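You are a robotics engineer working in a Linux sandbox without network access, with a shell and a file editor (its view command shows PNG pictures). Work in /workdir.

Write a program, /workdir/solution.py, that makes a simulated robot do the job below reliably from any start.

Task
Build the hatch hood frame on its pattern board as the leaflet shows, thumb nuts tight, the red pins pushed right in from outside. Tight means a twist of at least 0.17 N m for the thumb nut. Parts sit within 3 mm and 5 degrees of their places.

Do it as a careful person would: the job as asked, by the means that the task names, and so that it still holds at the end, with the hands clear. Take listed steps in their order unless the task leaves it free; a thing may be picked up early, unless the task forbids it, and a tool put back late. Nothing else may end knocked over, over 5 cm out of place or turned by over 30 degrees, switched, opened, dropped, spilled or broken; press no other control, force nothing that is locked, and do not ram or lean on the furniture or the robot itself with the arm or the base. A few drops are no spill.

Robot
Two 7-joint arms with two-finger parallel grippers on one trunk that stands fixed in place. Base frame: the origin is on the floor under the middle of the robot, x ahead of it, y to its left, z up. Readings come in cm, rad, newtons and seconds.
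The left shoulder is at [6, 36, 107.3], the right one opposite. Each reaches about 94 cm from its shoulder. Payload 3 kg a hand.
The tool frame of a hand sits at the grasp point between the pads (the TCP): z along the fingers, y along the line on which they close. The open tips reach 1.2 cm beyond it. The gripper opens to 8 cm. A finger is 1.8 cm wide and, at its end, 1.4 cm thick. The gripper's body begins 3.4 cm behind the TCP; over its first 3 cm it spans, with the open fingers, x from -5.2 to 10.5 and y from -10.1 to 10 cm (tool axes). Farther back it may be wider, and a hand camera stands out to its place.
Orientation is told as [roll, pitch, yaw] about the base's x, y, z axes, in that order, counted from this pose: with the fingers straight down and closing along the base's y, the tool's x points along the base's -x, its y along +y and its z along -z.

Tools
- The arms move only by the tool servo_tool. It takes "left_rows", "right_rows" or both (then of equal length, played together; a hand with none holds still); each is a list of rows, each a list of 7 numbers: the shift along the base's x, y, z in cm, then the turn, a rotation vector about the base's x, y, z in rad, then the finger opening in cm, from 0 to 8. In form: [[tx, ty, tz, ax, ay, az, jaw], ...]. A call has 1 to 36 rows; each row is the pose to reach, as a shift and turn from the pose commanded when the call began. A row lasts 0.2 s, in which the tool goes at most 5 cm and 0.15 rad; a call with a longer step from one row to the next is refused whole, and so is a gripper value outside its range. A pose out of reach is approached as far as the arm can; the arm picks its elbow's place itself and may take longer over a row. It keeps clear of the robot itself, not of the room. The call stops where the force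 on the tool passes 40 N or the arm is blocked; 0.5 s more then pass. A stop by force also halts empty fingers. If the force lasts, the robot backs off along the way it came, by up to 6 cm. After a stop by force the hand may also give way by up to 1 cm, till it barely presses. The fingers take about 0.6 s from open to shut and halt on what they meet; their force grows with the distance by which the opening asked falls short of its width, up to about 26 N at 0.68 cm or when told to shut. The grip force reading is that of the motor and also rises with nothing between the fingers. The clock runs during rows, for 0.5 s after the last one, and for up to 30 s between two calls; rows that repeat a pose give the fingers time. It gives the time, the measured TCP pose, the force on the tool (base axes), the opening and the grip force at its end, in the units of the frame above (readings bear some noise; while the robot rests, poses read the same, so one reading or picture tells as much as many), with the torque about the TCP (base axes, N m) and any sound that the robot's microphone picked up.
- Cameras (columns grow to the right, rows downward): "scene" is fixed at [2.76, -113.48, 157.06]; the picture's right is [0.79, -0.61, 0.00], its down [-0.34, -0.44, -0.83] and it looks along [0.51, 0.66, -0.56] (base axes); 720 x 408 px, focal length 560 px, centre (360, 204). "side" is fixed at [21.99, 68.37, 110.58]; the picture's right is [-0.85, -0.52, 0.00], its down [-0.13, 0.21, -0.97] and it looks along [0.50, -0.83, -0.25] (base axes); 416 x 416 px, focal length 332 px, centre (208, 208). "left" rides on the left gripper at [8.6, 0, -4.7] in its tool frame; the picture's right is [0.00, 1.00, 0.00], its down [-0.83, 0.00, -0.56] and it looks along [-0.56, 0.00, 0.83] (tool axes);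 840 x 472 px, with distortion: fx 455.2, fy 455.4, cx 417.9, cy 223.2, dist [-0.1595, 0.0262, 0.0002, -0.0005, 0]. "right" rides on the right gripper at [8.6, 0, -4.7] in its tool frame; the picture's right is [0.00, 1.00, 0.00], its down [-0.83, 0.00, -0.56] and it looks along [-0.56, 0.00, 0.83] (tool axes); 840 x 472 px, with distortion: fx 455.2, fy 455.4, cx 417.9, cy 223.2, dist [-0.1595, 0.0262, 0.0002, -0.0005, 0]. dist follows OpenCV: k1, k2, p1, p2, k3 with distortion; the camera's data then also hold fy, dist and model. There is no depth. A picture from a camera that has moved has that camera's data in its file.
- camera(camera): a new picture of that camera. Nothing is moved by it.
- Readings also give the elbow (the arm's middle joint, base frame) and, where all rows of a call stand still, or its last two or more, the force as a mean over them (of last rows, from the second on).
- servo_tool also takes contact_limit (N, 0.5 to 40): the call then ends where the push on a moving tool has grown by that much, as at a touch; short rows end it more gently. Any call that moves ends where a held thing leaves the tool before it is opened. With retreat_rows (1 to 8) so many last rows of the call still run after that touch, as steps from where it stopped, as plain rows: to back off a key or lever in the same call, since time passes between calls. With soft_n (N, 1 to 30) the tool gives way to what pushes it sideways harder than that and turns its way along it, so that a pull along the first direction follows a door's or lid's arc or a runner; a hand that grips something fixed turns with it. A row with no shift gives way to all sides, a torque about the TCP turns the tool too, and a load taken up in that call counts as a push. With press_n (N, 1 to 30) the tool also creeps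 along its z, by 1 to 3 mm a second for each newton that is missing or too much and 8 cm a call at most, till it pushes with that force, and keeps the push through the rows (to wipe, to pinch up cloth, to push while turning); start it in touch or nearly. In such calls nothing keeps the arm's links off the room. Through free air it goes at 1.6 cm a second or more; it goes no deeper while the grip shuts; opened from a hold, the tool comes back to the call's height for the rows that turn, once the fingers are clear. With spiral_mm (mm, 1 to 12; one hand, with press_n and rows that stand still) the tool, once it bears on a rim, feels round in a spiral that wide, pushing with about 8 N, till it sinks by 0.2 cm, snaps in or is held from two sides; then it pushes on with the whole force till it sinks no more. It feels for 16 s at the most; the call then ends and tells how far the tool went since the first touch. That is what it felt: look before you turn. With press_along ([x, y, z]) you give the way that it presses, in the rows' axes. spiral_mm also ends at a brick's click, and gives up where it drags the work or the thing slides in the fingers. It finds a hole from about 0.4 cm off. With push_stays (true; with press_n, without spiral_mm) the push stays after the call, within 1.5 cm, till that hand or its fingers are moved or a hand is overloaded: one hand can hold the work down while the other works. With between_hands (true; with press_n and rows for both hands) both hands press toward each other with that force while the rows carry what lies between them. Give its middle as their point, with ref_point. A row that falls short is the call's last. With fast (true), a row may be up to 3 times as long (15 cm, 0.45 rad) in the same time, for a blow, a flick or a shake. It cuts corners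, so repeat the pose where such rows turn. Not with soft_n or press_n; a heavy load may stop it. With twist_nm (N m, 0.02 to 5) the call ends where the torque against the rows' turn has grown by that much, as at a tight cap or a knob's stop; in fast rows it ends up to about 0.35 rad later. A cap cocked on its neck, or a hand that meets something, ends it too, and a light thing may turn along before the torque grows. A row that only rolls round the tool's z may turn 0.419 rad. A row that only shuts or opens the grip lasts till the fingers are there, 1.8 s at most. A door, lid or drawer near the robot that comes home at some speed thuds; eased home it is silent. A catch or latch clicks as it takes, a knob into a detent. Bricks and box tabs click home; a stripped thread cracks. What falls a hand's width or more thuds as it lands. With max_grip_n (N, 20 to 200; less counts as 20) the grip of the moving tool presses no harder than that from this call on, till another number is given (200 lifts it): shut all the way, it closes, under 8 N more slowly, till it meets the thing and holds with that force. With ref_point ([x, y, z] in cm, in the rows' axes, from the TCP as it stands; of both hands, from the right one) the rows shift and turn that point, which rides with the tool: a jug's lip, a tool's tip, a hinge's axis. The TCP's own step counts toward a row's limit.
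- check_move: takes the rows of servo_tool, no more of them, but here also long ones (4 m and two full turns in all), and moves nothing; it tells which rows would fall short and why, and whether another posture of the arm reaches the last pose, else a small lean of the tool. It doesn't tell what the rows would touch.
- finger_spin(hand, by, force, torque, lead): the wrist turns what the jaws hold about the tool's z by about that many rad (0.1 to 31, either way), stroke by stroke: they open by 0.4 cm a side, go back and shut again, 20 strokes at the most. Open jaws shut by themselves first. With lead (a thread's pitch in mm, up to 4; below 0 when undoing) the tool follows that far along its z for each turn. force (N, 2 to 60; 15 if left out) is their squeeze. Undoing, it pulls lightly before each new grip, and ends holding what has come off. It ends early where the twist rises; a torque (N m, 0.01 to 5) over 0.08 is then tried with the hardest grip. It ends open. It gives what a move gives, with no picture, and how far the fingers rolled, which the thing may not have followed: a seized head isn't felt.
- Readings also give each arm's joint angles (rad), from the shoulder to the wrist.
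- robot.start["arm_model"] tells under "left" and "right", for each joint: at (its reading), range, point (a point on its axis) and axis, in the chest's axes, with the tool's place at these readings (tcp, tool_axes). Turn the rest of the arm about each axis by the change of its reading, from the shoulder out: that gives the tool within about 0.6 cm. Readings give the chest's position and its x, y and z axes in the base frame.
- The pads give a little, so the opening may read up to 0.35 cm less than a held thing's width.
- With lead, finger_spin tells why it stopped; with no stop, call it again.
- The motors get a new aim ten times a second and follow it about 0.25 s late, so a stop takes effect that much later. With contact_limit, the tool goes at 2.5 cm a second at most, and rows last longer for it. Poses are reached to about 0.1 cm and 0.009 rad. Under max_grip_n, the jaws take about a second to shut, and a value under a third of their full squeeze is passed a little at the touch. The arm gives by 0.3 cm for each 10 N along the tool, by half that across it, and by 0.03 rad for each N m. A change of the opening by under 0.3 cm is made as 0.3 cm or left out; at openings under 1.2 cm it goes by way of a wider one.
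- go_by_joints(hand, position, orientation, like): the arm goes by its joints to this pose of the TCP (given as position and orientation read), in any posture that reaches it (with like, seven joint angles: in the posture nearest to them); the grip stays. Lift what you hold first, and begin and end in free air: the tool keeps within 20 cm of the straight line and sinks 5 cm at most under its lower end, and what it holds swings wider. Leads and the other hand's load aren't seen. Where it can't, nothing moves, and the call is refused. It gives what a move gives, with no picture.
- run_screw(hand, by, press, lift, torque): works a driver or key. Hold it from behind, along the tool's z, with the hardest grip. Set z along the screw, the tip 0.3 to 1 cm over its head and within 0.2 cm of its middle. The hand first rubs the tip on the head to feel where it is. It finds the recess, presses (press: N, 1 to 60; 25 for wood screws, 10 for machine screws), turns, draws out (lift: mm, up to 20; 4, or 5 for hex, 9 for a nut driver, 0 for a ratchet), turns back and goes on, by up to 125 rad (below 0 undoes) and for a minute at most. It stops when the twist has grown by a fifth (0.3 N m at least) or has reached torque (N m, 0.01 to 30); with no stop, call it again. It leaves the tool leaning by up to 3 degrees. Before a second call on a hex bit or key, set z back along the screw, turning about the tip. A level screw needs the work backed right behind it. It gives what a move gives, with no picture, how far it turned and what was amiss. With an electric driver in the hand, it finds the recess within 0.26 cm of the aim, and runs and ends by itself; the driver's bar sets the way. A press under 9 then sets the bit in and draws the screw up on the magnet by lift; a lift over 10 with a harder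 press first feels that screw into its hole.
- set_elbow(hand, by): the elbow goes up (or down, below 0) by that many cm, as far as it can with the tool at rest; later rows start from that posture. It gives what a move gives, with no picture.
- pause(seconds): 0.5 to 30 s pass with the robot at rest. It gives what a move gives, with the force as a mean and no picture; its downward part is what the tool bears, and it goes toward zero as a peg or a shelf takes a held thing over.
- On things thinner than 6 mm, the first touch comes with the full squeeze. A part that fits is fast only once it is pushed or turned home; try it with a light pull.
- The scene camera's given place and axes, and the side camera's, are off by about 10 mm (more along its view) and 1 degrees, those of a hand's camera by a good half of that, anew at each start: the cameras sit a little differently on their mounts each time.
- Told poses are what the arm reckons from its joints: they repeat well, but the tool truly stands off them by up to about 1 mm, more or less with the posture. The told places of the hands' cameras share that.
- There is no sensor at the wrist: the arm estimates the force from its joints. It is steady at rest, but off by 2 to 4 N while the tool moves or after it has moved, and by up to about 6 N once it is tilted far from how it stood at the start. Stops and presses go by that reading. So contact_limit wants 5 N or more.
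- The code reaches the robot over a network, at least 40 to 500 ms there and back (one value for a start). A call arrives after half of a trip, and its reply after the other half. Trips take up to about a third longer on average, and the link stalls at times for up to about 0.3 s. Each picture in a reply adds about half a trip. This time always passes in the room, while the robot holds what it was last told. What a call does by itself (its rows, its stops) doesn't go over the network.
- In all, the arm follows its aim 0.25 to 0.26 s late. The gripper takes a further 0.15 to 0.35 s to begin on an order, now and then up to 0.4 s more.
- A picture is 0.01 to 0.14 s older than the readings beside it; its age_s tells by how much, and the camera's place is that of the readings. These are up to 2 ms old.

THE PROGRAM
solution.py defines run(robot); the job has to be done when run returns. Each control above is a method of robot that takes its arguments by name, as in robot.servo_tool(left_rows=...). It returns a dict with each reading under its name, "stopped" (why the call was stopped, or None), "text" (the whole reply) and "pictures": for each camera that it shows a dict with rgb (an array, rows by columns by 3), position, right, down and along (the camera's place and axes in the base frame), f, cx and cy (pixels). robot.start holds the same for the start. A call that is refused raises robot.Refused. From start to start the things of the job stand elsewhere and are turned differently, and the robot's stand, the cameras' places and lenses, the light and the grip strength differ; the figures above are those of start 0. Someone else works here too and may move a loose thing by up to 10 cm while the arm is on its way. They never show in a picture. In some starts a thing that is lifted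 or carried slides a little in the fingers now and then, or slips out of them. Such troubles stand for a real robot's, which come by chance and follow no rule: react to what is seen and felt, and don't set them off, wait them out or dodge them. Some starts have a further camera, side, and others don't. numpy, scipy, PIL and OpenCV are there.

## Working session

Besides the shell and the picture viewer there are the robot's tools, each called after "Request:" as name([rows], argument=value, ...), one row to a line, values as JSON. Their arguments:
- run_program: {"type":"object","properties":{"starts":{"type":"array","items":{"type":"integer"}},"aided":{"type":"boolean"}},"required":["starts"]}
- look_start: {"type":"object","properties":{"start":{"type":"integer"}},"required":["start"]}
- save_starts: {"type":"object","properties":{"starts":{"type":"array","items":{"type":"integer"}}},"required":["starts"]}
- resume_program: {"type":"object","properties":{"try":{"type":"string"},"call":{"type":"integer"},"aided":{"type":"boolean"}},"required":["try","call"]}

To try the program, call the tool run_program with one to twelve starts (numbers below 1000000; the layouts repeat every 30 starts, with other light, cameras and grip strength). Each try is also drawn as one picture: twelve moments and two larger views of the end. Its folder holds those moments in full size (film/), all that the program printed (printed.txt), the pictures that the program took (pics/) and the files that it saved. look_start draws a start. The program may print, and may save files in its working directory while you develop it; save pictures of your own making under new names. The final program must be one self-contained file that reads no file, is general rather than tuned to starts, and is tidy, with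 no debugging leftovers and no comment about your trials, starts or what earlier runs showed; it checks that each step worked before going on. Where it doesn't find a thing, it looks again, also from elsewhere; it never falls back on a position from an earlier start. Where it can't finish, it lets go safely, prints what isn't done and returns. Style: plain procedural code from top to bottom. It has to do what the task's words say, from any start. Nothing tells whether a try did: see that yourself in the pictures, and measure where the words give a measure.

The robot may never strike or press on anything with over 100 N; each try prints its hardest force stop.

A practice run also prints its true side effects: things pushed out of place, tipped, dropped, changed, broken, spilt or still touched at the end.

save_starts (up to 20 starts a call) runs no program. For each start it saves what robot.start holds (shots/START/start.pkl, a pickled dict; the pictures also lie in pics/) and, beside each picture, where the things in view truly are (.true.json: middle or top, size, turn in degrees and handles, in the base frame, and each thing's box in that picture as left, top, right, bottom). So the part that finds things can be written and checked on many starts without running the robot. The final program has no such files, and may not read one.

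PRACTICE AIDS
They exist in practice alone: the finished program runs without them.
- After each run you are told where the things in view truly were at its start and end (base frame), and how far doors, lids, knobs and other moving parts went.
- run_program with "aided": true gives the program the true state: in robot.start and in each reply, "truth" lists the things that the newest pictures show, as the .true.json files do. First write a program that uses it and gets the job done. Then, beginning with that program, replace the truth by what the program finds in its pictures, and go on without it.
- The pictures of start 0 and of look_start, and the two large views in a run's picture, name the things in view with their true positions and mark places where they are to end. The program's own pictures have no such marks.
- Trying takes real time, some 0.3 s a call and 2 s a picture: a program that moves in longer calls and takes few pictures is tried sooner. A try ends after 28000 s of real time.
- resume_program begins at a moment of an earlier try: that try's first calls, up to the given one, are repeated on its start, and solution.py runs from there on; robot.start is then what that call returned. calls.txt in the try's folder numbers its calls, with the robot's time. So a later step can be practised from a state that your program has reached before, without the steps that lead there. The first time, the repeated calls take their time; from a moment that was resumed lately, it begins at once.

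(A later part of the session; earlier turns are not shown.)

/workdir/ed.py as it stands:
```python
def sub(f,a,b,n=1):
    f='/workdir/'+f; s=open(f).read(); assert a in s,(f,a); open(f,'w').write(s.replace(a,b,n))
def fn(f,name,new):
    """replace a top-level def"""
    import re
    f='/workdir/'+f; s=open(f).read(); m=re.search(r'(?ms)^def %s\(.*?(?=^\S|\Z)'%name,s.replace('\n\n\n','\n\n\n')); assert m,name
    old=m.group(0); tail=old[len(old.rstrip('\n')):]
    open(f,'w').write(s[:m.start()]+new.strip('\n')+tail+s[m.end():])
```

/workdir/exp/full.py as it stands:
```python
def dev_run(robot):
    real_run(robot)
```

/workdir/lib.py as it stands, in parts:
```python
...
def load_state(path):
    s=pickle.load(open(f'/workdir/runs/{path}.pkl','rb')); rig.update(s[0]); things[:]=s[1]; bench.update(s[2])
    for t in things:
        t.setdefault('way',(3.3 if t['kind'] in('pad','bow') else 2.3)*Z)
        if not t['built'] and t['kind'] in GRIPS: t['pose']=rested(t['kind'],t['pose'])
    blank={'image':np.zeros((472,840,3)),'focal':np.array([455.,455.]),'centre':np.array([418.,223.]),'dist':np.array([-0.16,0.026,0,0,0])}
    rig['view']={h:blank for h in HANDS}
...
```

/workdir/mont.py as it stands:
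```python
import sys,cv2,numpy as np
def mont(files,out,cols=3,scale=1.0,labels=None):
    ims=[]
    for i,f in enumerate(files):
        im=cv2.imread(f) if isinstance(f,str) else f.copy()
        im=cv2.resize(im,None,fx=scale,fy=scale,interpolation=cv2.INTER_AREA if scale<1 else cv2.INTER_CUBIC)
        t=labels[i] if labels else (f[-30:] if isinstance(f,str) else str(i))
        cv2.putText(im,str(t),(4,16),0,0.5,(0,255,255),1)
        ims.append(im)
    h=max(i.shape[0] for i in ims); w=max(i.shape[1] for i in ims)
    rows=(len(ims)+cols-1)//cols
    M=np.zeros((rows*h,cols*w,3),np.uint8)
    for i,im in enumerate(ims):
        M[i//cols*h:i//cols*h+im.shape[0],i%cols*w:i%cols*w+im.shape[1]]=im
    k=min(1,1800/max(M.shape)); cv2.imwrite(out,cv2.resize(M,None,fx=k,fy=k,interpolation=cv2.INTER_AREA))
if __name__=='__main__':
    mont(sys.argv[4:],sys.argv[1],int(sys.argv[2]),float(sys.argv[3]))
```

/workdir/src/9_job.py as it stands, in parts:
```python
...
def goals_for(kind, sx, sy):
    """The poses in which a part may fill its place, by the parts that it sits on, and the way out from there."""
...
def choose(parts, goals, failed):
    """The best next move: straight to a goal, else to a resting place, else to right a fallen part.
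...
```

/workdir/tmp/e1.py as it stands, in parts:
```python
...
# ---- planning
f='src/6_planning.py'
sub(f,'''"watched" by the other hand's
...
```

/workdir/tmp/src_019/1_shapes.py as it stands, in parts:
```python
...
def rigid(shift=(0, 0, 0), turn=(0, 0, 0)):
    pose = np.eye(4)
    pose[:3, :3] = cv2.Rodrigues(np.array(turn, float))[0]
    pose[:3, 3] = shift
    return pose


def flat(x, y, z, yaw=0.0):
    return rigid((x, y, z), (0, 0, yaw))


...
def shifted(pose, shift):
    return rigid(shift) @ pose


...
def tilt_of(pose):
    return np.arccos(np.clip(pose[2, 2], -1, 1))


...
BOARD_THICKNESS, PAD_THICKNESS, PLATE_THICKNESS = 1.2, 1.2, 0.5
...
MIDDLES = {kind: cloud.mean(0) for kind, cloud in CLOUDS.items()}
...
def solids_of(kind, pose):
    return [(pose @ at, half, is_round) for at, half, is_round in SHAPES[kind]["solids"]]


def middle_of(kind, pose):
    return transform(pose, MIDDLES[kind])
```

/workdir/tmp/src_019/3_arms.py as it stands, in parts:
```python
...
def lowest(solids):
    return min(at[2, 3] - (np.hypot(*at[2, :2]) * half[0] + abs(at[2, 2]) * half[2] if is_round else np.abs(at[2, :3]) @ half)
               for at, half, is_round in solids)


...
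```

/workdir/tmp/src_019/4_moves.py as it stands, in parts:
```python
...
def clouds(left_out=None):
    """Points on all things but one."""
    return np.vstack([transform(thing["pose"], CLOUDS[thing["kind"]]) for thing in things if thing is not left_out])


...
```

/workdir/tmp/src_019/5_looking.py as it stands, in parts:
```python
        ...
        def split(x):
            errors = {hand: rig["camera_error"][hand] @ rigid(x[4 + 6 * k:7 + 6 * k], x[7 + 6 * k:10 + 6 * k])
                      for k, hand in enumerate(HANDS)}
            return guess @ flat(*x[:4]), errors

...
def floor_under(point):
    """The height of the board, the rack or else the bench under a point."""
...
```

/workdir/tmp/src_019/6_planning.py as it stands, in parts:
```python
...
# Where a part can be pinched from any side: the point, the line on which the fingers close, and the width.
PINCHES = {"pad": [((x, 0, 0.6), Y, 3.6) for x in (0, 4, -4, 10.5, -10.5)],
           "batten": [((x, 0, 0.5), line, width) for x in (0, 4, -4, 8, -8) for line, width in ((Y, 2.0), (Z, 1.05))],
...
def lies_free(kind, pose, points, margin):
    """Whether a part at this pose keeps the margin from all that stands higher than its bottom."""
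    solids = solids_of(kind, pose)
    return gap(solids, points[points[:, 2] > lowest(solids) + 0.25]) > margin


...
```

```bash
cd /workdir && export OMP_NUM_THREADS=1 OPENBLAS_NUM_THREADS=1 && cat > t28.py <<'E'
from lib import *
import time,sys
def lying(kind,xy,roll,pitch,yaw):
    pose=flat(*xy,0,yaw)@rigid(turn=pitch*Y)@rigid(turn=roll*X)@rigid(-MIDDLES[kind])
    return shifted(pose,(floor_under(np.r_[xy,0])-lowest(solids_of(kind,pose)))*Z)
CASES={'nut':('s6',('nut',1,1),[(0,1.3),(0,pi/2),(0,pi)]),
 'mount':('s2',('mount',1,1),[(1.5,0),(-1.5,0),(pi,0.5),(0,1.65)]),
 'bow':('s10',('bow',1,0),[(0,1.55)]),
 'pad':('s0',('pad',0,-1),[(pi/2,0),(2.95,0)]),
 'batten':('s14',('batten',0,1),[(pi/2,0)]),
 'pin':('s12',('pin',1,1),[(0,-pi/2)]),}
rng=np.random.default_rng(1)
for kind in sys.argv[1].split(','):
    st,step,lies=CASES[kind]
    for roll,pitch in lies:
      for xy in ([(73,-11),(60,12)] if kind not in('bow','pad','batten') else [(72,-11),(74,14)] if kind!='batten' else [(72,14)]):
        for yaw in (0.3,2.0,-2.4):
            load_state('015_start4/'+st)
            part=[t for t in things if t['kind']==kind and not t['built']][0]
            if kind in('pad','batten'): yaw=0.1 if yaw>0 else pi
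            part['pose']=lying(kind,xy,roll,pitch,yaw)
            if not lies_free(kind,part['pose'],clouds(part),0.2): print(kind,xy,yaw,'not free'); continue
            goals=goals_for(*step); t=time.time(); ch=choose([part],goals,[])
            o='%s roll %.1f pitch %.1f at %s yaw %.1f: '%(kind,roll,pitch,xy,yaw)
            if ch:
                _,h,g,goal=ch; o+='%s %s take-z %s put-z %s new tilt %.2f fall %.2f'%(h,g['use'],(part['pose']@g['pose'])[:3,2].round(2),(goal['pose']@g['pose'])[:3,2].round(2),tilt_of(goal['pose']),lowest(solids_of(kind,goal['pose']))-floor_under(middle_of(kind,goal['pose'])))
            else: o+='NONE'
            print(o,'%.0fs'%(time.time()-t),flush=True)
E
(timeout 550 python t28.py nut,pin,pad > tmp/r1.txt 2>&1 &) ; timeout 550 python t28.py mount,bow,batten > tmp/r2.txt 2>&1; cat tmp/r1.txt tmp/r2.txt
```

```text
nut roll 0.0 pitch 1.3 at (73, -11) yaw 0.3: right right take-z [-0.26 -0.08 -0.96] put-z [ 0.01  0.74 -0.68] new tilt 0.20 fall 0.00 2s
nut roll 0.0 pitch 1.3 at (73, -11) yaw 2.0: right right take-z [ 0.15 -0.33 -0.93] put-z [ 0.01  0.74 -0.68] new tilt 0.10 fall 0.00 2s
nut roll 0.0 pitch 1.3 at (73, -11) yaw -2.4: right right take-z [ 0.33  0.31 -0.89] put-z [ 0.01  0.74 -0.68] new tilt 0.00 fall 0.00 2s
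nut roll 0.0 pitch 1.3 at (60, 12) yaw 0.3: right right take-z [ 0.4   0.12 -0.91] put-z [ 0.63 -0.64 -0.43] new tilt 0.60 fall 1.28 2s
nut roll 0.0 pitch 1.3 at (60, 12) yaw 2.0: left right take-z [ 0.11 -0.24 -0.96] put-z [ 0.53  0.52 -0.68] new tilt 0.20 fall 0.00 2s
nut roll 0.0 pitch 1.3 at (60, 12) yaw -2.4: left right take-z [-0.17 -0.15 -0.97] put-z [ 0.57  0.56 -0.6 ] new tilt 0.60 fall 0.06 3s
nut roll 0.0 pitch 1.6 at (73, -11) yaw 0.3: right right take-z [-0.23 -0.07 -0.97] put-z [ 0.01  0.76 -0.65] new tilt 0.47 fall 0.00 2s
nut roll 0.0 pitch 1.6 at (73, -11) yaw 2.0: right right take-z [ 0.31 -0.69 -0.65] put-z [ 0.43 -0.   -0.9 ] new tilt 0.27 fall 0.00 2s
nut roll 0.0 pitch 1.6 at (73, -11) yaw -2.4: right right take-z [ 0.32  0.29 -0.9 ] put-z [ 0.01  0.76 -0.65] new tilt 0.27 fall 0.00 2s
nut roll 0.0 pitch 1.6 at (60, 12) yaw 0.3: right right take-z [ 0.42  0.13 -0.9 ] put-z [ 0.01  0.92 -0.4 ] new tilt 0.87 fall 1.60 2s
nut roll 0.0 pitch 1.6 at (60, 12) yaw 2.0: left right take-z [ 0.1  -0.22 -0.97] put-z [ 0.54  0.53 -0.65] new tilt 0.47 fall 0.00 2s
nut roll 0.0 pitch 1.6 at (60, 12) yaw -2.4: left right take-z [-0.19 -0.17 -0.97] put-z [ 0.58  0.57 -0.57] new tilt 0.87 fall 0.38 3s
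nut roll 0.0 pitch 3.1 at (73, -11) yaw 0.3: right right take-z [-0.06  0.2  -0.98] put-z [ 0.54 -0.55 -0.63] new tilt 2.04 fall 0.00 2s
nut roll 0.0 pitch 3.1 at (73, -11) yaw 2.0: right right take-z [ 0.15  0.07 -0.99] put-z [ 0.01  0.74 -0.68] new tilt 2.14 fall 0.00 2s
nut roll 0.0 pitch 3.1 at (73, -11) yaw -2.4: right right take-z [ 0.01  0.27 -0.96] put-z [ 0.01  0.74 -0.68] new tilt 2.04 fall 0.00 2s
nut roll 0.0 pitch 3.1 at (60, 12) yaw 0.3: left right take-z [ 0.05 -0.16 -0.99] put-z [ 0.53  0.52 -0.68] new tilt 2.14 fall 0.00 3s
nut roll 0.0 pitch 3.1 at (60, 12) yaw 2.0: left right take-z [ 0.06  0.16 -0.99] put-z [ 0.53  0.52 -0.68] new tilt 2.14 fall 0.00 3s
nut roll 0.0 pitch 3.1 at (60, 12) yaw -2.4: left right take-z [-0.13 -0.11 -0.99] put-z [ 0.53  0.52 -0.68] new tilt 2.14 fall 0.00 3s
pin roll 0.0 pitch -1.6 at (73, -11) yaw 0.3: NONE 1s
pin roll 0.0 pitch -1.6 at (73, -11) yaw 2.0: NONE 1s
pin roll 0.0 pitch -1.6 at (73, -11) yaw -2.4: NONE 0s
pin roll 0.0 pitch -1.6 at (60, 12) yaw 0.3: left right take-z [ 0.44  0.14 -0.89] put-z [-0.52 -0.51 -0.68] new tilt 0.27 fall 0.07 2s
pin roll 0.0 pitch -1.6 at (60, 12) yaw 2.0: right right take-z [ 0.16 -0.35 -0.92] put-z [ 0.62 -0.64 -0.45] new tilt 0.87 fall 1.58 1s
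pin roll 0.0 pitch -1.6 at (60, 12) yaw -2.4: left right take-z [-0.34 -0.31 -0.89] put-z [-0.52 -0.51 -0.68] new tilt 0.27 fall 0.07 2s
pad roll 1.6 pitch 0.0 at (72, -11) yaw 0.1: NONE 1s
pad roll 1.6 pitch 0.0 at (72, -11) yaw 0.1: NONE 1s
pad roll 1.6 pitch 0.0 at (72, -11) yaw 3.1: NONE 1s
pad roll 1.6 pitch 0.0 at (74, 14) yaw 0.1: NONE 1s
pad roll 1.6 pitch 0.0 at (74, 14) yaw 0.1: NONE 1s
pad roll 1.6 pitch 0.0 at (74, 14) yaw 3.1: NONE 1s
pad roll 3.0 pitch 0.0 at (72, -11) yaw 0.1: left right take-z [ 0.75 -0.05 -0.66] put-z [ 0.88 -0.04 -0.47] new tilt 1.25 fall 0.00 4s
pad roll 3.0 pitch 0.0 at (72, -11) yaw 0.1: left right take-z [ 0.75 -0.05 -0.66] put-z [ 0.88 -0.04 -0.47] new tilt 1.25 fall 0.00 4s
pad roll 3.0 pitch 0.0 at (72, -11) yaw 3.1: left right take-z [ 0.71  0.13 -0.69] put-z [ 0.9   0.03 -0.43] new tilt 1.25 fall 0.00 3s
pad (74, 14) 0.1 not free
pad (74, 14) 0.1 not free
pad roll 3.0 pitch 0.0 at (74, 14) yaw 3.1: left right take-z [ 0.27  0.18 -0.95] put-z [ 0.86  0.11 -0.51] new tilt 1.84 fall 0.00 3s
mount roll 1.5 pitch 0.0 at (73, -11) yaw 0.3: right right take-z [-0.22  0.7  -0.68] put-z [ 0.45 -0.   -0.89] new tilt 0.20 fall 0.00 2s
mount roll 1.5 pitch 0.0 at (73, -11) yaw 2.0: right right take-z [-0.19 -0.09 -0.98] put-z [ 0.01  0.78 -0.63] new tilt 0.40 fall 0.00 2s
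mount roll 1.5 pitch 0.0 at (73, -11) yaw -2.4: right right take-z [ 0.27 -0.3  -0.92] put-z [ 0.01  0.78 -0.63] new tilt 0.20 fall 0.00 2s
mount roll 1.5 pitch 0.0 at (60, 12) yaw 0.3: right right take-z [-0.06  0.2  -0.98] put-z [ 0.01  0.78 -0.63] new tilt 0.40 fall 0.00 2s
mount roll 1.5 pitch 0.0 at (60, 12) yaw 2.0: left right take-z [-0.01 -0.01 -1.  ] put-z [ 0.55  0.54 -0.63] new tilt 0.60 fall 0.00 2s
mount roll 1.5 pitch 0.0 at (60, 12) yaw -2.4: left right take-z [ 0.14 -0.16 -0.98] put-z [ 0.55  0.54 -0.63] new tilt 0.40 fall 0.00 2s
mount roll -1.5 pitch 0.0 at (73, -11) yaw 0.3: right right take-z [ 0.23 -0.74 -0.63] put-z [ 0.34 -0.35 -0.87] new tilt 0.10 fall 0.00 2s
mount roll -1.5 pitch 0.0 at (73, -11) yaw 2.0: left right take-z [ 0.41  0.19 -0.89] put-z [-0.01 -0.8  -0.6 ] new tilt 0.10 fall 0.00 2s
mount roll -1.5 pitch 0.0 at (73, -11) yaw -2.4: right right take-z [-0.24  0.27 -0.93] put-z [ 0.56 -0.57 -0.6 ] new tilt 0.20 fall 0.00 2s
mount roll -1.5 pitch 0.0 at (60, 12) yaw 0.3: left right take-z [ 0.08 -0.26 -0.96] put-z [ 0.01  0.8  -0.6 ] new tilt 0.30 fall 0.00 2s
mount roll -1.5 pitch 0.0 at (60, 12) yaw 2.0: left right take-z [ 0.41  0.19 -0.89] put-z [ 0.01  0.8  -0.6 ] new tilt 0.10 fall 0.00 2s
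mount roll -1.5 pitch 0.0 at (60, 12) yaw -2.4: left right take-z [-0.32  0.35 -0.88] put-z [ 0.35  0.34 -0.87] new tilt 0.50 fall 0.00 2s
mount roll 3.1 pitch 0.5 at (73, -11) yaw 0.3: left right take-z [ 0.76  0.23 -0.61] put-z [-0.01 -0.83 -0.55] new tilt 0.74 fall 0.00 4s
mount roll 3.1 pitch 0.5 at (73, -11) yaw 2.0: right right take-z [-0.3   0.66 -0.69] put-z [ 0.01  0.89 -0.46] new tilt 0.74 fall 0.00 5s
mount roll 3.1 pitch 0.5 at (73, -11) yaw -2.4: right right take-z [-0.1  -0.09 -0.99] put-z [ 0.58 -0.59 -0.56] new tilt 1.54 fall 0.00 2s
mount roll 3.1 pitch 0.5 at (60, 12) yaw 0.3: right right take-z [ 0.62  0.19 -0.76] put-z [-0.62  0.63 -0.46] new tilt 0.84 fall 0.00 5s
mount roll 3.1 pitch 0.5 at (60, 12) yaw 2.0: right right take-z [-0.36  0.78 -0.52] put-z [ 0.7  -0.01 -0.72] new tilt 0.84 fall 0.00 4s
mount roll 3.1 pitch 0.5 at (60, 12) yaw -2.4: left right take-z [-0.16 -0.14 -0.98] put-z [-0.83  0.01 -0.55] new tilt 1.44 fall 0.00 5s
mount roll 0.0 pitch 1.6 at (73, -11) yaw 0.3: right right take-z [-0.21 -0.06 -0.98] put-z [ 0.01  0.83 -0.56] new tilt 0.45 fall 0.00 3s
mount roll 0.0 pitch 1.6 at (73, -11) yaw 2.0: right right take-z [ 0.27 -0.6  -0.75] put-z [ 0.01  0.63 -0.78] new tilt 0.25 fall 0.00 4s
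mount roll 0.0 pitch 1.6 at (73, -11) yaw -2.4: right right take-z [ 0.3   0.28 -0.91] put-z [ 0.54 -0.55 -0.64] new tilt 0.35 fall 0.00 2s
mount roll 0.0 pitch 1.6 at (60, 12) yaw 0.3: left right take-z [-0.21 -0.06 -0.98] put-z [-0.01 -0.83 -0.56] new tilt 0.45 fall 0.00 4s
mount roll 0.0 pitch 1.6 at (60, 12) yaw 2.0: left right take-z [ 0.17 -0.37 -0.91] put-z [-0.7   0.01 -0.71] new tilt 0.45 fall 0.00 3s
mount roll 0.0 pitch 1.6 at (60, 12) yaw -2.4: left right take-z [ 0.49  0.45 -0.75] put-z [-0.63  0.01 -0.78] new tilt 0.25 fall 0.00 4s
bow (72, -11) 0.3 not free
bow (72, -11) 2.0 not free
bow (72, -11) -2.4 not free
bow (74, 14) 0.3 not free
bow (74, 14) 2.0 not free
bow (74, 14) -2.4 not free
batten roll 1.6 pitch 0.0 at (72, 14) yaw 0.1: NONE 3s
batten roll 1.6 pitch 0.0 at (72, 14) yaw 0.1: NONE 3s
batten roll 1.6 pitch 0.0 at (72, 14) yaw 3.1: NONE 3s
```

```bash
cd /workdir && export OMP_NUM_THREADS=1 OPENBLAS_NUM_THREADS=1 && python - <<'E'
from ed import *
sub('src/6_planning.py','''PINCHES = {"pad": [((x, 0, 0.6), Y, 3.6) for x in (0, 4, -4, 10.5, -10.5)],''','''PINCHES = {"pad": [((x, 0, 0.6), line, width) for x in (0, 4, -4, 10.5, -10.5) for line, width in ((Y, 3.6), (Z, PAD_THICKNESS))],''')
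E
timeout 200 python t28.py pad; python build.py exp/full.py
```

```text
pad roll 1.6 pitch 0.0 at (72, -11) yaw 0.1: right right take-z [ 0. -0. -1.] put-z [ 0.01  0.64 -0.76] new tilt 0.87 fall 2.21 4s
pad roll 1.6 pitch 0.0 at (72, -11) yaw 0.1: right right take-z [ 0. -0. -1.] put-z [ 0.01  0.64 -0.76] new tilt 0.87 fall 2.21 4s
pad roll 1.6 pitch 0.0 at (72, -11) yaw 3.1: right right take-z [ 0.  0. -1.] put-z [ 0.01  0.64 -0.76] new tilt 0.87 fall 2.21 4s
pad roll 1.6 pitch 0.0 at (74, 14) yaw 0.1: left right take-z [ 0.  0. -1.] put-z [-0.01 -0.64 -0.76] new tilt 0.87 fall 2.21 3s
pad roll 1.6 pitch 0.0 at (74, 14) yaw 0.1: left right take-z [ 0.  0. -1.] put-z [-0.01 -0.64 -0.76] new tilt 0.87 fall 2.21 3s
pad roll 1.6 pitch 0.0 at (74, 14) yaw 3.1: NONE 3s
pad roll 3.0 pitch 0.0 at (72, -11) yaw 0.1: left right take-z [ 0.75 -0.05 -0.66] put-z [ 0.88 -0.04 -0.47] new tilt 1.25 fall 0.00 4s
pad roll 3.0 pitch 0.0 at (72, -11) yaw 0.1: left right take-z [ 0.75 -0.05 -0.66] put-z [ 0.88 -0.04 -0.47] new tilt 1.25 fall 0.00 4s
pad roll 3.0 pitch 0.0 at (72, -11) yaw 3.1: left right take-z [ 0.71  0.13 -0.69] put-z [ 0.9   0.03 -0.43] new tilt 1.25 fall 0.00 3s
pad (74, 14) 0.1 not free
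pad (74, 14) 0.1 not free
pad roll 3.0 pitch 0.0 at (74, 14) yaw 3.1: left right take-z [ 0.27  0.18 -0.95] put-z [ 0.86  0.11 -0.51] new tilt 1.84 fall 0.00 3s
2032 lines
```

Request:
run_program(starts=[17,18,19,20,21,22,23,24,25,26], aided=true)

```text
start 17: the program ran to its end; ended at 2109 s after 1012 calls; force stops 0; side effects: none; picture: runs/020_start17/film.png
truly, at the start (base frame, cm): teak pad middle [74.4, 12.6, 75.0], turned -89.0 degrees; teak pad middle [72.7, 19.1, 75.0], turned -90.0 degrees; deck mount middle [89.4, -50.4, 75.6], turned 55.0 degrees; quick pin middle [55.9, -16.4, 74.7], turned 176.0 degrees; deck mount middle [69.4, -56.7, 75.6], turned 107.0 degrees; quick pin middle [56.1, -24.1, 74.7], turned -169.0 degrees; deck mount middle [75.6, -49.8, 75.6], turned -106.0 degrees; quick pin middle [54.9, -31.0, 74.7], turned 172.0 degrees; deck mount middle [63.4, -47.2, 75.6], turned -95.0 degrees; quick pin middle [56.9, -39.0, 74.7], turned -178.0 degrees; hood bow middle [74.0, 32.1, 83.6], turned 0.0 degrees; hood bow middle [74.0, 24.9, 83.6], turned 0.0 degrees; roof batten middle [73.7, -32.8, 74.5], turned -93.0 degrees; roof batten middle [74.0, -37.8, 74.5], turned -93.0 degrees; roof batten middle [75.7, -42.1, 74.5], turned -89.0 degrees; thumb nut middle [55.9, 9.8, 75.0], turned -17.0 degrees
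truly, at the end (base frame, cm): teak pad middle [75.8, -24.0, 76.2], turned -90.0 degrees; teak pad middle [75.8, 2.1, 76.2], turned -90.0 degrees; deck mount middle [67.2, 2.0, 78.0], turned 90.0 degrees; quick pin middle [64.7, -25.1, 78.5], turned -6.0 degrees; deck mount middle [67.2, -24.0, 78.0], turned 90.0 degrees; quick pin middle [64.7, 3.1, 78.5], turned 172.0 degrees; deck mount middle [84.3, -24.0, 78.0], turned -90.0 degrees; quick pin middle [86.8, -25.1, 78.5], turned 8.0 degrees; deck mount middle [84.3, 2.1, 78.0], turned -90.0 degrees; quick pin middle [86.8, 3.1, 78.5], turned -5.0 degrees; hood bow middle [86.8, -11.0, 85.7], turned -90.0 degrees; hood bow middle [64.8, -10.9, 85.7], turned -90.0 degrees; roof batten middle [75.8, -16.4, 93.4], turned -90.0 degrees; roof batten middle [75.9, -5.4, 93.4], turned -90.0 degrees; roof batten middle [75.7, -10.9, 93.4], turned -90.0 degrees; thumb nut middle [70.0, 2.0, 77.9], turned -41.0 degrees
Trying again, as the mount can't be fitted as it is held.
Trying again, as the mount has slipped.
Trying again, as the right hand was stopped on its way.
Trying again, as the batten is not where it was.
The frame is built.

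start 18: the program ran to its end; ended at 1174 s after 563 calls; force stops 0; side effects: hood nut0 on the floor; picture: runs/020_start18/film.png
truly, at the start (base frame, cm): teak pad middle [73.2, 10.6, 75.0], turned -89.0 degrees; teak pad middle [72.9, 18.2, 75.0], turned -85.0 degrees; deck mount middle [66.7, -54.6, 75.6], turned 83.0 degrees; quick pin middle [59.0, -15.0, 74.7], turned 174.0 degrees; deck mount middle [64.5, -47.9, 75.6], turned 83.0 degrees; quick pin middle [56.4, -24.1, 74.7], turned -164.0 degrees; deck mount middle [78.8, -51.0, 75.6], turned 52.0 degrees; quick pin middle [55.3, -33.1, 74.7], turned 174.0 degrees; deck mount middle [87.8, -52.8, 75.6], turned 158.0 degrees; quick pin middle [59.1, -41.4, 74.7], turned -160.0 degrees; hood bow middle [74.0, 32.1, 83.6], turned 0.0 degrees; hood bow middle [74.0, 24.9, 83.6], turned 0.0 degrees; roof batten middle [72.9, -31.8, 74.5], turned -97.0 degrees; roof batten middle [77.4, -37.9, 74.5], turned -87.0 degrees; roof batten middle [76.9, -42.8, 74.5], turned -90.0 degrees; thumb nut middle [55.7, 14.5, 75.0], turned 148.0 degrees
truly, at the end (base frame, cm): teak pad middle [75.8, -24.1, 76.2], turned -90.0 degrees; teak pad middle [75.8, 2.0, 76.2], turned -90.0 degrees; deck mount middle [84.3, -24.1, 78.0], turned -90.0 degrees; quick pin middle [59.0, -15.0, 74.7], turned 174.0 degrees; deck mount middle [84.4, 2.0, 78.0], turned -90.0 degrees; quick pin middle [56.4, -24.1, 74.7], turned -164.0 degrees; deck mount middle [67.4, 2.0, 78.0], turned 90.0 degrees; quick pin middle [55.3, -33.1, 74.7], turned 174.0 degrees; deck mount middle [67.3, -24.0, 78.0], turned 90.0 degrees; quick pin middle [59.1, -41.4, 74.7], turned -160.0 degrees; hood bow middle [74.0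, 32.1, 83.6], turned 0.0 degrees; hood bow middle [74.0, 24.9, 83.6], turned 0.0 degrees; roof batten middle [72.9, -31.8, 74.5], turned -97.0 degrees; roof batten middle [77.4, -37.9, 74.5], turned -87.0 degrees; roof batten middle [76.9, -42.8, 74.5], turned -90.0 degrees; thumb nut middle [87.7, 20.8, 1.1], turned 149.0 degrees
Trying again, as the right hand was stopped on its way.
Trying again, as the left hand was stopped on its way.
Stopped, as no way was found to fit a nut. Not fitted: 1 x nut, 2 x bow, 4 x pin, 3 x batten

start 19: the program ran to its end; ended at 1870 s after 898 calls; force stops 0; side effects: none; picture: runs/020_start19/film.png
truly, at the start (base frame, cm): teak pad middle [73.9, 10.5, 75.0], turned -85.0 degrees; teak pad middle [84.1, 17.5, 75.0], turned -87.0 degrees; deck mount middle [65.8, -49.7, 75.6], turned 4.0 degrees; quick pin middle [56.1, -15.8, 74.7], turned 170.0 degrees; deck mount middle [57.0, -51.7, 75.6], turned 116.0 degrees; quick pin middle [55.4, -22.8, 74.7], turned -176.0 degrees; deck mount middle [90.8, -53.6, 75.6], turned -101.0 degrees; quick pin middle [56.8, -31.0, 74.7], turned 159.0 degrees; deck mount middle [79.0, -52.8, 75.6], turned -99.0 degrees; quick pin middle [55.3, -39.7, 74.7], turned -168.0 degrees; hood bow middle [74.0, 32.1, 83.6], turned 0.0 degrees; hood bow middle [74.0, 24.9, 83.6], turned 0.0 degrees; roof batten middle [74.1, -33.1, 74.5], turned -84.0 degrees; roof batten middle [84.1, -38.5, 74.5], turned 87.0 degrees; roof batten middle [76.0, -42.8, 74.5], turned -90.0 degrees; thumb nut middle [56.3, 18.7, 75.0], turned -20.0 degrees
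truly, at the end (base frame, cm): teak pad middle [75.8, -24.0, 76.2], turned -90.0 degrees; teak pad middle [75.8, 2.0, 76.2], turned -90.0 degrees; deck mount middle [84.3, 2.0, 78.0], turned -90.0 degrees; quick pin middle [64.8, -25.1, 78.5], turned -8.0 degrees; deck mount middle [67.3, 2.0, 78.0], turned 90.0 degrees; quick pin middle [64.8, 3.0, 78.5], turned 175.0 degrees; deck mount middle [67.2, -24.0, 78.0], turned 90.0 degrees; quick pin middle [86.8, -25.2, 78.5], turned 7.0 degrees; deck mount middle [84.3, -24.0, 78.0], turned -90.0 degrees; quick pin middle [86.8, 3.1, 78.5], turned -4.0 degrees; hood bow middle [86.8, -10.9, 85.7], turned -90.0 degrees; hood bow middle [64.8, -11.0, 85.7], turned -90.0 degrees; roof batten middle [75.7, -16.4, 93.4], turned -90.0 degrees; roof batten middle [75.8, -10.9, 93.4], turned 90.0 degrees; roof batten middle [75.8, -5.4, 93.4], turned -90.0 degrees; thumb nut middle [70.0, 2.0, 77.9], turned -47.0 degrees
Trying again, as the mount is not where it was.
Trying again, as the batten is not where it was.
The frame is built.

start 20: the program ran to its end; ended at 2975 s after 1289 calls; force stops 1, the hardest at 40 N; side effects: none; picture: runs/020_start20/film.png
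truly, at the start (base frame, cm): teak pad middle [73.6, 11.3, 75.0], turned -94.0 degrees; teak pad middle [74.0, 18.0, 75.0], turned -90.0 degrees; deck mount middle [68.8, -49.1, 75.6], turned -98.0 degrees; quick pin middle [57.8, -14.7, 74.7], turned 170.0 degrees; deck mount middle [71.6, -55.3, 75.6], turned -71.0 degrees; quick pin middle [57.1, -23.6, 74.7], turned -172.0 degrees; deck mount middle [85.9, -49.0, 75.6], turned -58.0 degrees; quick pin middle [56.9, -30.8, 74.7], turned 155.0 degrees; deck mount middle [57.8, -48.5, 75.6], turned -39.0 degrees; quick pin middle [57.0, -39.6, 74.7], turned -179.0 degrees; hood bow middle [74.0, 32.1, 83.6], turned 0.0 degrees; hood bow middle [74.0, 24.9, 83.6], turned 0.0 degrees; roof batten middle [73.9, -33.4, 74.5], turned -92.0 degrees; roof batten middle [79.7, -38.1, 74.5], turned -89.0 degrees; roof batten middle [76.0, -42.8, 74.5], turned -90.0 degrees; thumb nut middle [56.9, 15.5, 75.0], turned -42.0 degrees
truly, at the end (base frame, cm): teak pad middle [75.8, -24.0, 76.2], turned -90.0 degrees; teak pad middle [75.7, 2.0, 76.2], turned -90.0 degrees; deck mount middle [67.2, 1.9, 78.0], turned 90.0 degrees; quick pin middle [64.8, -25.0, 78.5], turned -7.0 degrees; deck mount middle [84.3, -24.0, 78.0], turned -90.0 degrees; quick pin middle [64.7, 3.1, 78.5], turned 175.0 degrees; deck mount middle [67.2, -24.0, 78.0], turned 90.0 degrees; quick pin middle [86.8, -25.1, 78.5], turned 8.0 degrees; deck mount middle [84.3, 2.0, 78.0], turned -90.0 degrees; quick pin middle [86.8, 3.1, 78.5], turned -4.0 degrees; hood bow middle [86.8, -11.0, 85.7], turned -90.0 degrees; hood bow middle [64.7, -11.0, 85.7], turned -90.0 degrees; roof batten middle [75.8, -16.4, 93.4], turned -90.0 degrees; roof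 batten middle [75.7, -10.9, 93.4], turned -90.0 degrees; roof batten middle [75.8, -5.4, 93.4], turned -90.0 degrees; thumb nut middle [70.0, 2.0, 77.9], turned -65.0 degrees
Trying again, as the pad has slipped.
Trying again, as something is in the way to the pad.
Trying again, as the pad is not where it was.
Trying again, as the pad did not go in.
Trying again, as the left hand was stopped on its way.
Trying again, as the bow did not go in.
Trying again, as the bow did not go in.
Trying again, as the bow did not go in.
Trying again, as the batten is not where it was.
The frame is built.

start 21: the program ran to its end; ended at 1721 s after 825 calls; force stops 0; side effects: none; picture: runs/020_start21/film.png
truly, at the start (base frame, cm): teak pad middle [74.5, 10.4, 75.0], turned -92.0 degrees; teak pad middle [80.9, 16.9, 75.0], turned -89.0 degrees; deck mount middle [66.8, -50.8, 75.6], turned -84.0 degrees; quick pin middle [55.1, -14.2, 74.7], turned 170.0 degrees; deck mount middle [55.3, -48.4, 75.6], turned 176.0 degrees; quick pin middle [57.0, -24.9, 74.7], turned -176.0 degrees; deck mount middle [85.6, -53.2, 75.6], turned -30.0 degrees; quick pin middle [55.2, -33.2, 74.7], turned -175.0 degrees; deck mount middle [78.8, -53.5, 75.6], turned -174.0 degrees; quick pin middle [57.8, -40.0, 74.7], turned 179.0 degrees; hood bow middle [74.0, 32.1, 83.6], turned 0.0 degrees; hood bow middle [74.0, 24.9, 83.6], turned 0.0 degrees; roof batten middle [74.4, -32.4, 74.5], turned -83.0 degrees; roof batten middle [73.6, -38.7, 74.5], turned -93.0 degrees; roof batten middle [79.8, -44.1, 74.5], turned -92.0 degrees; thumb nut middle [58.8, 18.0, 75.0], turned 104.0 degrees
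truly, at the end (base frame, cm): teak pad middle [75.8, -24.0, 76.2], turned -90.0 degrees; teak pad middle [75.8, 2.1, 76.2], turned -90.0 degrees; deck mount middle [84.4, -24.0, 78.0], turned -90.0 degrees; quick pin middle [64.7, 3.1, 78.5], turned 175.0 degrees; deck mount middle [84.3, 2.1, 78.0], turned -90.0 degrees; quick pin middle [86.9, -25.0, 78.5], turned -171.0 degrees; deck mount middle [67.4, -24.0, 78.0], turned 90.0 degrees; quick pin middle [86.8, 3.1, 78.5], turned -8.0 degrees; deck mount middle [67.2, 2.0, 78.0], turned 90.0 degrees; quick pin middle [67.0, -41.8, 74.7], turned -50.0 degrees; hood bow middle [86.8, -11.0, 85.7], turned -90.0 degrees; hood bow middle [64.8, -11.0, 85.7], turned -90.0 degrees; roof batten middle [74.4, -32.4, 74.5], turned -83.0 degrees; roof batten middle [73.6, -38.6, 74.5], turned -93.0 degrees; roof batten middle [79.8, -44.1, 74.5], turned -92.0 degrees; thumb nut middle [70.0, -24.0, 77.9], turned 91.0 degrees
Trying again, as the right hand was stopped on its way.
Stopped, as no way was found to fit a pin. Not fitted: 1 x pin, 3 x batten

start 22: the program ran to its end; ended at 1877 s after 860 calls; force stops 0; side effects: none; picture: runs/020_start22/film.png
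truly, at the start (base frame, cm): teak pad middle [74.0, 11.3, 75.0], turned -84.0 degrees; teak pad middle [73.0, 19.2, 75.0], turned -89.0 degrees; deck mount middle [71.9, -50.1, 75.6], turned -103.0 degrees; quick pin middle [58.2, -14.9, 74.7], turned 165.0 degrees; deck mount middle [53.8, -39.6, 75.6], turned -178.0 degrees; quick pin middle [57.5, -23.5, 74.7], turned 175.0 degrees; deck mount middle [86.0, -53.4, 75.6], turned -14.0 degrees; quick pin middle [57.7, -31.8, 74.7], turned 176.0 degrees; deck mount middle [57.3, -51.7, 75.6], turned -156.0 degrees; quick pin middle [58.5, -42.0, 74.7], turned 171.0 degrees; hood bow middle [74.0, 32.1, 83.6], turned 0.0 degrees; hood bow middle [74.0, 24.9, 83.6], turned 0.0 degrees; roof batten middle [74.3, -31.0, 74.5], turned -90.0 degrees; roof batten middle [80.3, -37.3, 74.5], turned -81.0 degrees; roof batten middle [75.0, -42.9, 74.5], turned -91.0 degrees; thumb nut middle [55.7, 16.6, 75.0], turned -4.0 degrees
truly, at the end (base frame, cm): teak pad middle [75.8, -24.0, 76.2], turned -90.0 degrees; teak pad middle [75.8, 2.0, 76.2], turned 90.0 degrees; deck mount middle [84.4, -24.0, 78.0], turned -90.0 degrees; quick pin middle [64.9, -25.0, 78.5], turned -7.0 degrees; deck mount middle [84.3, 1.9, 78.0], turned -90.0 degrees; quick pin middle [64.8, 3.1, 78.5], turned 174.0 degrees; deck mount middle [67.3, -23.9, 78.0], turned 90.0 degrees; quick pin middle [86.8, 3.0, 78.5], turned -5.0 degrees; deck mount middle [67.3, 2.0, 78.0], turned 90.0 degrees; quick pin middle [86.8, -25.0, 78.5], turned 8.0 degrees; hood bow middle [86.8, -11.0, 85.7], turned -90.0 degrees; hood bow middle [64.8, -10.9, 85.7], turned -90.0 degrees; roof batten middle [75.7, -16.4, 93.4], turned -90.0 degrees; roof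 batten middle [75.8, -5.5, 93.4], turned -90.0 degrees; roof batten middle [75.8, -11.0, 93.4], turned -90.0 degrees; thumb nut middle [70.0, 2.0, 77.9], turned -29.0 degrees
The frame is built.

start 23: the program ran to its end; ended at 713 s after 270 calls; force stops 0; side effects: none; picture: runs/020_start23/film.png
truly, at the start (base frame, cm): teak pad middle [74.3, 12.3, 75.0], turned -88.0 degrees; teak pad middle [74.0, 18.0, 75.0], turned -90.0 degrees; deck mount middle [90.3, -51.1, 75.6], turned 125.0 degrees; quick pin middle [56.4, -15.0, 74.7], turned 159.0 degrees; deck mount middle [63.1, -55.2, 75.6], turned 138.0 degrees; quick pin middle [59.6, -23.8, 74.7], turned 177.0 degrees; deck mount middle [76.4, -47.1, 75.6], turned -84.0 degrees; quick pin middle [56.5, -31.2, 74.7], turned 170.0 degrees; deck mount middle [74.1, -53.3, 75.6], turned -95.0 degrees; quick pin middle [60.2, -43.2, 74.7], turned 171.0 degrees; hood bow middle [74.0, 32.1, 83.6], turned 0.0 degrees; hood bow middle [74.0, 24.9, 83.6], turned 0.0 degrees; roof batten middle [76.0, -32.4, 74.5], turned -90.0 degrees; roof batten middle [78.7, -39.0, 74.5], turned 91.0 degrees; roof batten middle [76.0, -42.8, 74.5], turned -90.0 degrees; thumb nut middle [56.2, 13.5, 75.0], turned -171.0 degrees
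truly, at the end (base frame, cm): teak pad middle [75.8, -23.9, 76.2], turned -90.0 degrees; teak pad middle [75.7, 2.0, 76.2], turned -90.0 degrees; deck mount middle [67.4, -30.2, 75.6], turned 101.0 degrees; quick pin middle [56.4, -15.0, 74.7], turned 159.0 degrees; deck mount middle [84.2, 1.9, 78.0], turned -91.0 degrees; quick pin middle [59.6, -23.8, 74.7], turned 177.0 degrees; deck mount middle [67.2, 2.0, 78.0], turned 90.0 degrees; quick pin middle [56.5, -31.2, 74.7], turned 170.0 degrees; deck mount middle [84.3, -24.0, 78.0], turned -90.0 degrees; quick pin middle [61.0, -36.5, 74.7], turned 179.0 degrees; hood bow middle [74.0, 32.1, 83.6], turned 0.0 degrees; hood bow middle [74.0, 24.9, 83.6], turned 0.0 degrees; roof batten middle [76.0, -32.8, 74.5], turned -87.0 degrees; roof batten middle [78.8, -38.7, 74.5], turned 89.0 degrees; roof batten middle [76.2, -41.6, 74.5], turned -96.0 degrees; thumb nut middle [56.2, 13.5, 75.0], turned -171.0 degrees
solution.py:609: RuntimeWarning: invalid value encountered in sqrt
  elbow = shoulder + along * line - np.sqrt(UPPER_ARM ** 2 - along ** 2) * unit(fingers - line * (fingers @ line))
Trying again, as the pad has moved.
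Trying again, as the right hand was stopped on its way.
Trying again, as the mount is not where it was.
Stopped, as no way was found to fit a mount. Not fitted: 1 x mount, 4 x nut, 2 x bow, 4 x pin, 3 x batten

start 24: the program ran to its end; ended at 1787 s after 825 calls; force stops 0; side effects: none; picture: runs/020_start24/film.png
truly, at the start (base frame, cm): teak pad middle [74.0, 11.2, 75.0], turned -90.0 degrees; teak pad middle [79.4, 17.7, 75.0], turned 83.0 degrees; deck mount middle [64.0, -53.4, 75.6], turned 4.0 degrees; quick pin middle [57.6, -14.9, 74.7], turned -163.0 degrees; deck mount middle [57.7, -51.5, 75.6], turned 173.0 degrees; quick pin middle [57.0, -24.7, 74.7], turned -178.0 degrees; deck mount middle [73.3, -48.3, 75.6], turned -88.0 degrees; quick pin middle [56.6, -32.6, 74.7], turned -163.0 degrees; deck mount middle [86.7, -54.8, 75.6], turned -86.0 degrees; quick pin middle [54.7, -41.5, 74.7], turned 174.0 degrees; hood bow middle [74.0, 32.1, 83.6], turned 0.0 degrees; hood bow middle [74.0, 24.9, 83.6], turned 0.0 degrees; roof batten middle [74.7, -31.9, 74.5], turned -86.0 degrees; roof batten middle [73.0, -38.2, 74.5], turned -87.0 degrees; roof batten middle [76.1, -44.1, 74.5], turned -89.0 degrees; thumb nut middle [57.2, 9.3, 75.0], turned -90.0 degrees
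truly, at the end (base frame, cm): teak pad middle [75.8, -24.0, 76.2], turned -90.0 degrees; teak pad middle [75.8, 2.0, 76.2], turned -90.0 degrees; deck mount middle [84.3, -24.0, 78.0], turned -90.0 degrees; quick pin middle [64.7, 3.1, 78.5], turned 173.0 degrees; deck mount middle [84.2, 2.0, 78.0], turned -90.0 degrees; quick pin middle [64.8, -25.1, 78.5], turned -6.0 degrees; deck mount middle [67.2, 2.0, 78.0], turned 90.0 degrees; quick pin middle [86.8, 3.1, 78.5], turned -7.0 degrees; deck mount middle [67.3, -24.0, 78.0], turned 90.0 degrees; quick pin middle [86.9, -25.1, 78.5], turned 9.0 degrees; hood bow middle [86.8, -11.0, 85.7], turned -90.0 degrees; hood bow middle [64.8, -11.0, 85.7], turned -90.0 degrees; roof batten middle [75.7, -16.5, 93.4], turned -90.0 degrees; roof batten middle [75.8, -5.5, 93.4], turned -90.0 degrees; roof batten middle [75.8, -11.0, 93.4], turned -90.0 degrees; thumb nut middle [81.6, 2.0, 77.9], turned -121.0 degrees
Trying again, as the batten is not where it was.
The frame is built.

start 25: the program ran to its end; ended at 1986 s after 997 calls; force stops 0; side effects: none; picture: runs/020_start25/film.png
truly, at the start (base frame, cm): teak pad middle [70.1, 10.0, 75.0], turned -88.0 degrees; teak pad middle [84.8, 17.3, 75.0], turned 96.0 degrees; deck mount middle [63.7, -53.3, 75.6], turned -3.0 degrees; quick pin middle [56.9, -14.7, 74.7], turned -158.0 degrees; deck mount middle [93.5, -43.8, 75.6], turned -11.0 degrees; quick pin middle [58.9, -23.5, 74.7], turned -169.0 degrees; deck mount middle [82.0, -52.1, 75.6], turned -105.0 degrees; quick pin middle [55.3, -32.5, 74.7], turned 177.0 degrees; deck mount middle [74.1, -57.8, 75.6], turned -95.0 degrees; quick pin middle [59.4, -44.7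, 74.7], turned 179.0 degrees; hood bow middle [74.0, 32.1, 83.6], turned 0.0 degrees; hood bow middle [74.0, 24.9, 83.6], turned 0.0 degrees; roof batten middle [75.1, -32.1, 74.5], turned -86.0 degrees; roof batten middle [75.9, -38.6, 74.5], turned -87.0 degrees; roof batten middle [75.8, -43.8, 74.5], turned -87.0 degrees; thumb nut middle [55.6, 21.8, 75.0], turned -68.0 degrees
truly, at the end (base frame, cm): teak pad middle [75.8, -24.0, 76.2], turned -90.0 degrees; teak pad middle [75.8, 2.0, 76.2], turned 90.0 degrees; deck mount middle [84.2, 2.1, 78.0], turned -90.0 degrees; quick pin middle [64.7, 3.0, 78.5], turned 173.0 degrees; deck mount middle [67.3, -24.0, 78.0], turned 90.0 degrees; quick pin middle [64.8, -25.0, 78.5], turned -7.0 degrees; deck mount middle [67.2, 2.0, 78.0], turned 90.0 degrees; quick pin middle [86.7, 3.2, 78.5], turned -8.0 degrees; deck mount middle [84.4, -23.9, 78.0], turned -90.0 degrees; quick pin middle [86.8, -25.0, 78.5], turned 9.0 degrees; hood bow middle [86.8, -10.9, 85.7], turned -90.0 degrees; hood bow middle [64.8, -11.0, 85.7], turned -90.0 degrees; roof batten middle [75.8, -16.4, 93.4], turned -90.0 degrees; roof batten middle [75.7, -5.4, 93.4], turned -90.0 degrees; roof batten middle [75.7, -10.9, 93.4], turned -90.0 degrees; thumb nut middle [70.0, 2.0, 77.9], turned -92.0 degrees
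Trying again, as the mount is not where it was.
Trying again, as the mount is not where it was.
Trying again, as the nut did not come tight.
Trying again, as the batten is not where it was.
The frame is built.

start 26: the program ran to its end; ended at 1920 s after 965 calls; force stops 1, the hardest at 40 N; side effects: none; picture: runs/020_start26/film.png
truly, at the start (base frame, cm): teak pad middle [73.0, 10.8, 75.0], turned -84.0 degrees; teak pad middle [77.6, 18.3, 75.0], turned -91.0 degrees; deck mount middle [59.5, -50.4, 75.6], turned 159.0 degrees; quick pin middle [54.7, -14.1, 74.7], turned -175.0 degrees; deck mount middle [71.2, -52.4, 75.6], turned 125.0 degrees; quick pin middle [59.2, -18.6, 74.7], turned 170.0 degrees; deck mount middle [85.2, -48.4, 75.6], turned -104.0 degrees; quick pin middle [55.5, -29.2, 74.7], turned -172.0 degrees; deck mount middle [85.8, -56.5, 75.6], turned -92.0 degrees; quick pin middle [60.1, -41.1, 74.7], turned 174.0 degrees; hood bow middle [74.0, 32.1, 83.6], turned 0.0 degrees; hood bow middle [74.0, 24.9, 83.6], turned 0.0 degrees; roof batten middle [73.5, -33.3, 74.5], turned -87.0 degrees; roof batten middle [76.1, -38.4, 74.5], turned -87.0 degrees; roof batten middle [76.0, -42.8, 74.5], turned -90.0 degrees; thumb nut middle [55.5, 7.8, 75.0], turned -43.0 degrees
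truly, at the end (base frame, cm): teak pad middle [75.8, -24.0, 76.2], turned -90.0 degrees; teak pad middle [75.8, 2.0, 76.2], turned 90.0 degrees; deck mount middle [84.3, 2.0, 78.0], turned -90.0 degrees; quick pin middle [64.8, 3.1, 78.5], turned 172.0 degrees; deck mount middle [67.2, -24.0, 78.0], turned 90.0 degrees; quick pin middle [64.7, -25.0, 78.5], turned -7.0 degrees; deck mount middle [84.3, -24.0, 78.0], turned -90.0 degrees; quick pin middle [86.8, 3.1, 78.5], turned -5.0 degrees; deck mount middle [67.3, 2.1, 78.0], turned 90.0 degrees; quick pin middle [86.8, -25.1, 78.5], turned 9.0 degrees; hood bow middle [86.8, -11.0, 85.7], turned -90.0 degrees; hood bow middle [64.8, -11.0, 85.7], turned -90.0 degrees; roof batten middle [75.8, -16.5, 93.4], turned -90.0 degrees; roof batten middle [75.8, -11.0, 93.4], turned -90.0 degrees; roof batten middle [75.8, -5.5, 93.4], turned -91.0 degrees; thumb nut middle [70.0, 2.0, 77.9], turned -72.0 degrees
Trying again, as the batten is not where it was.
The frame is built.
```

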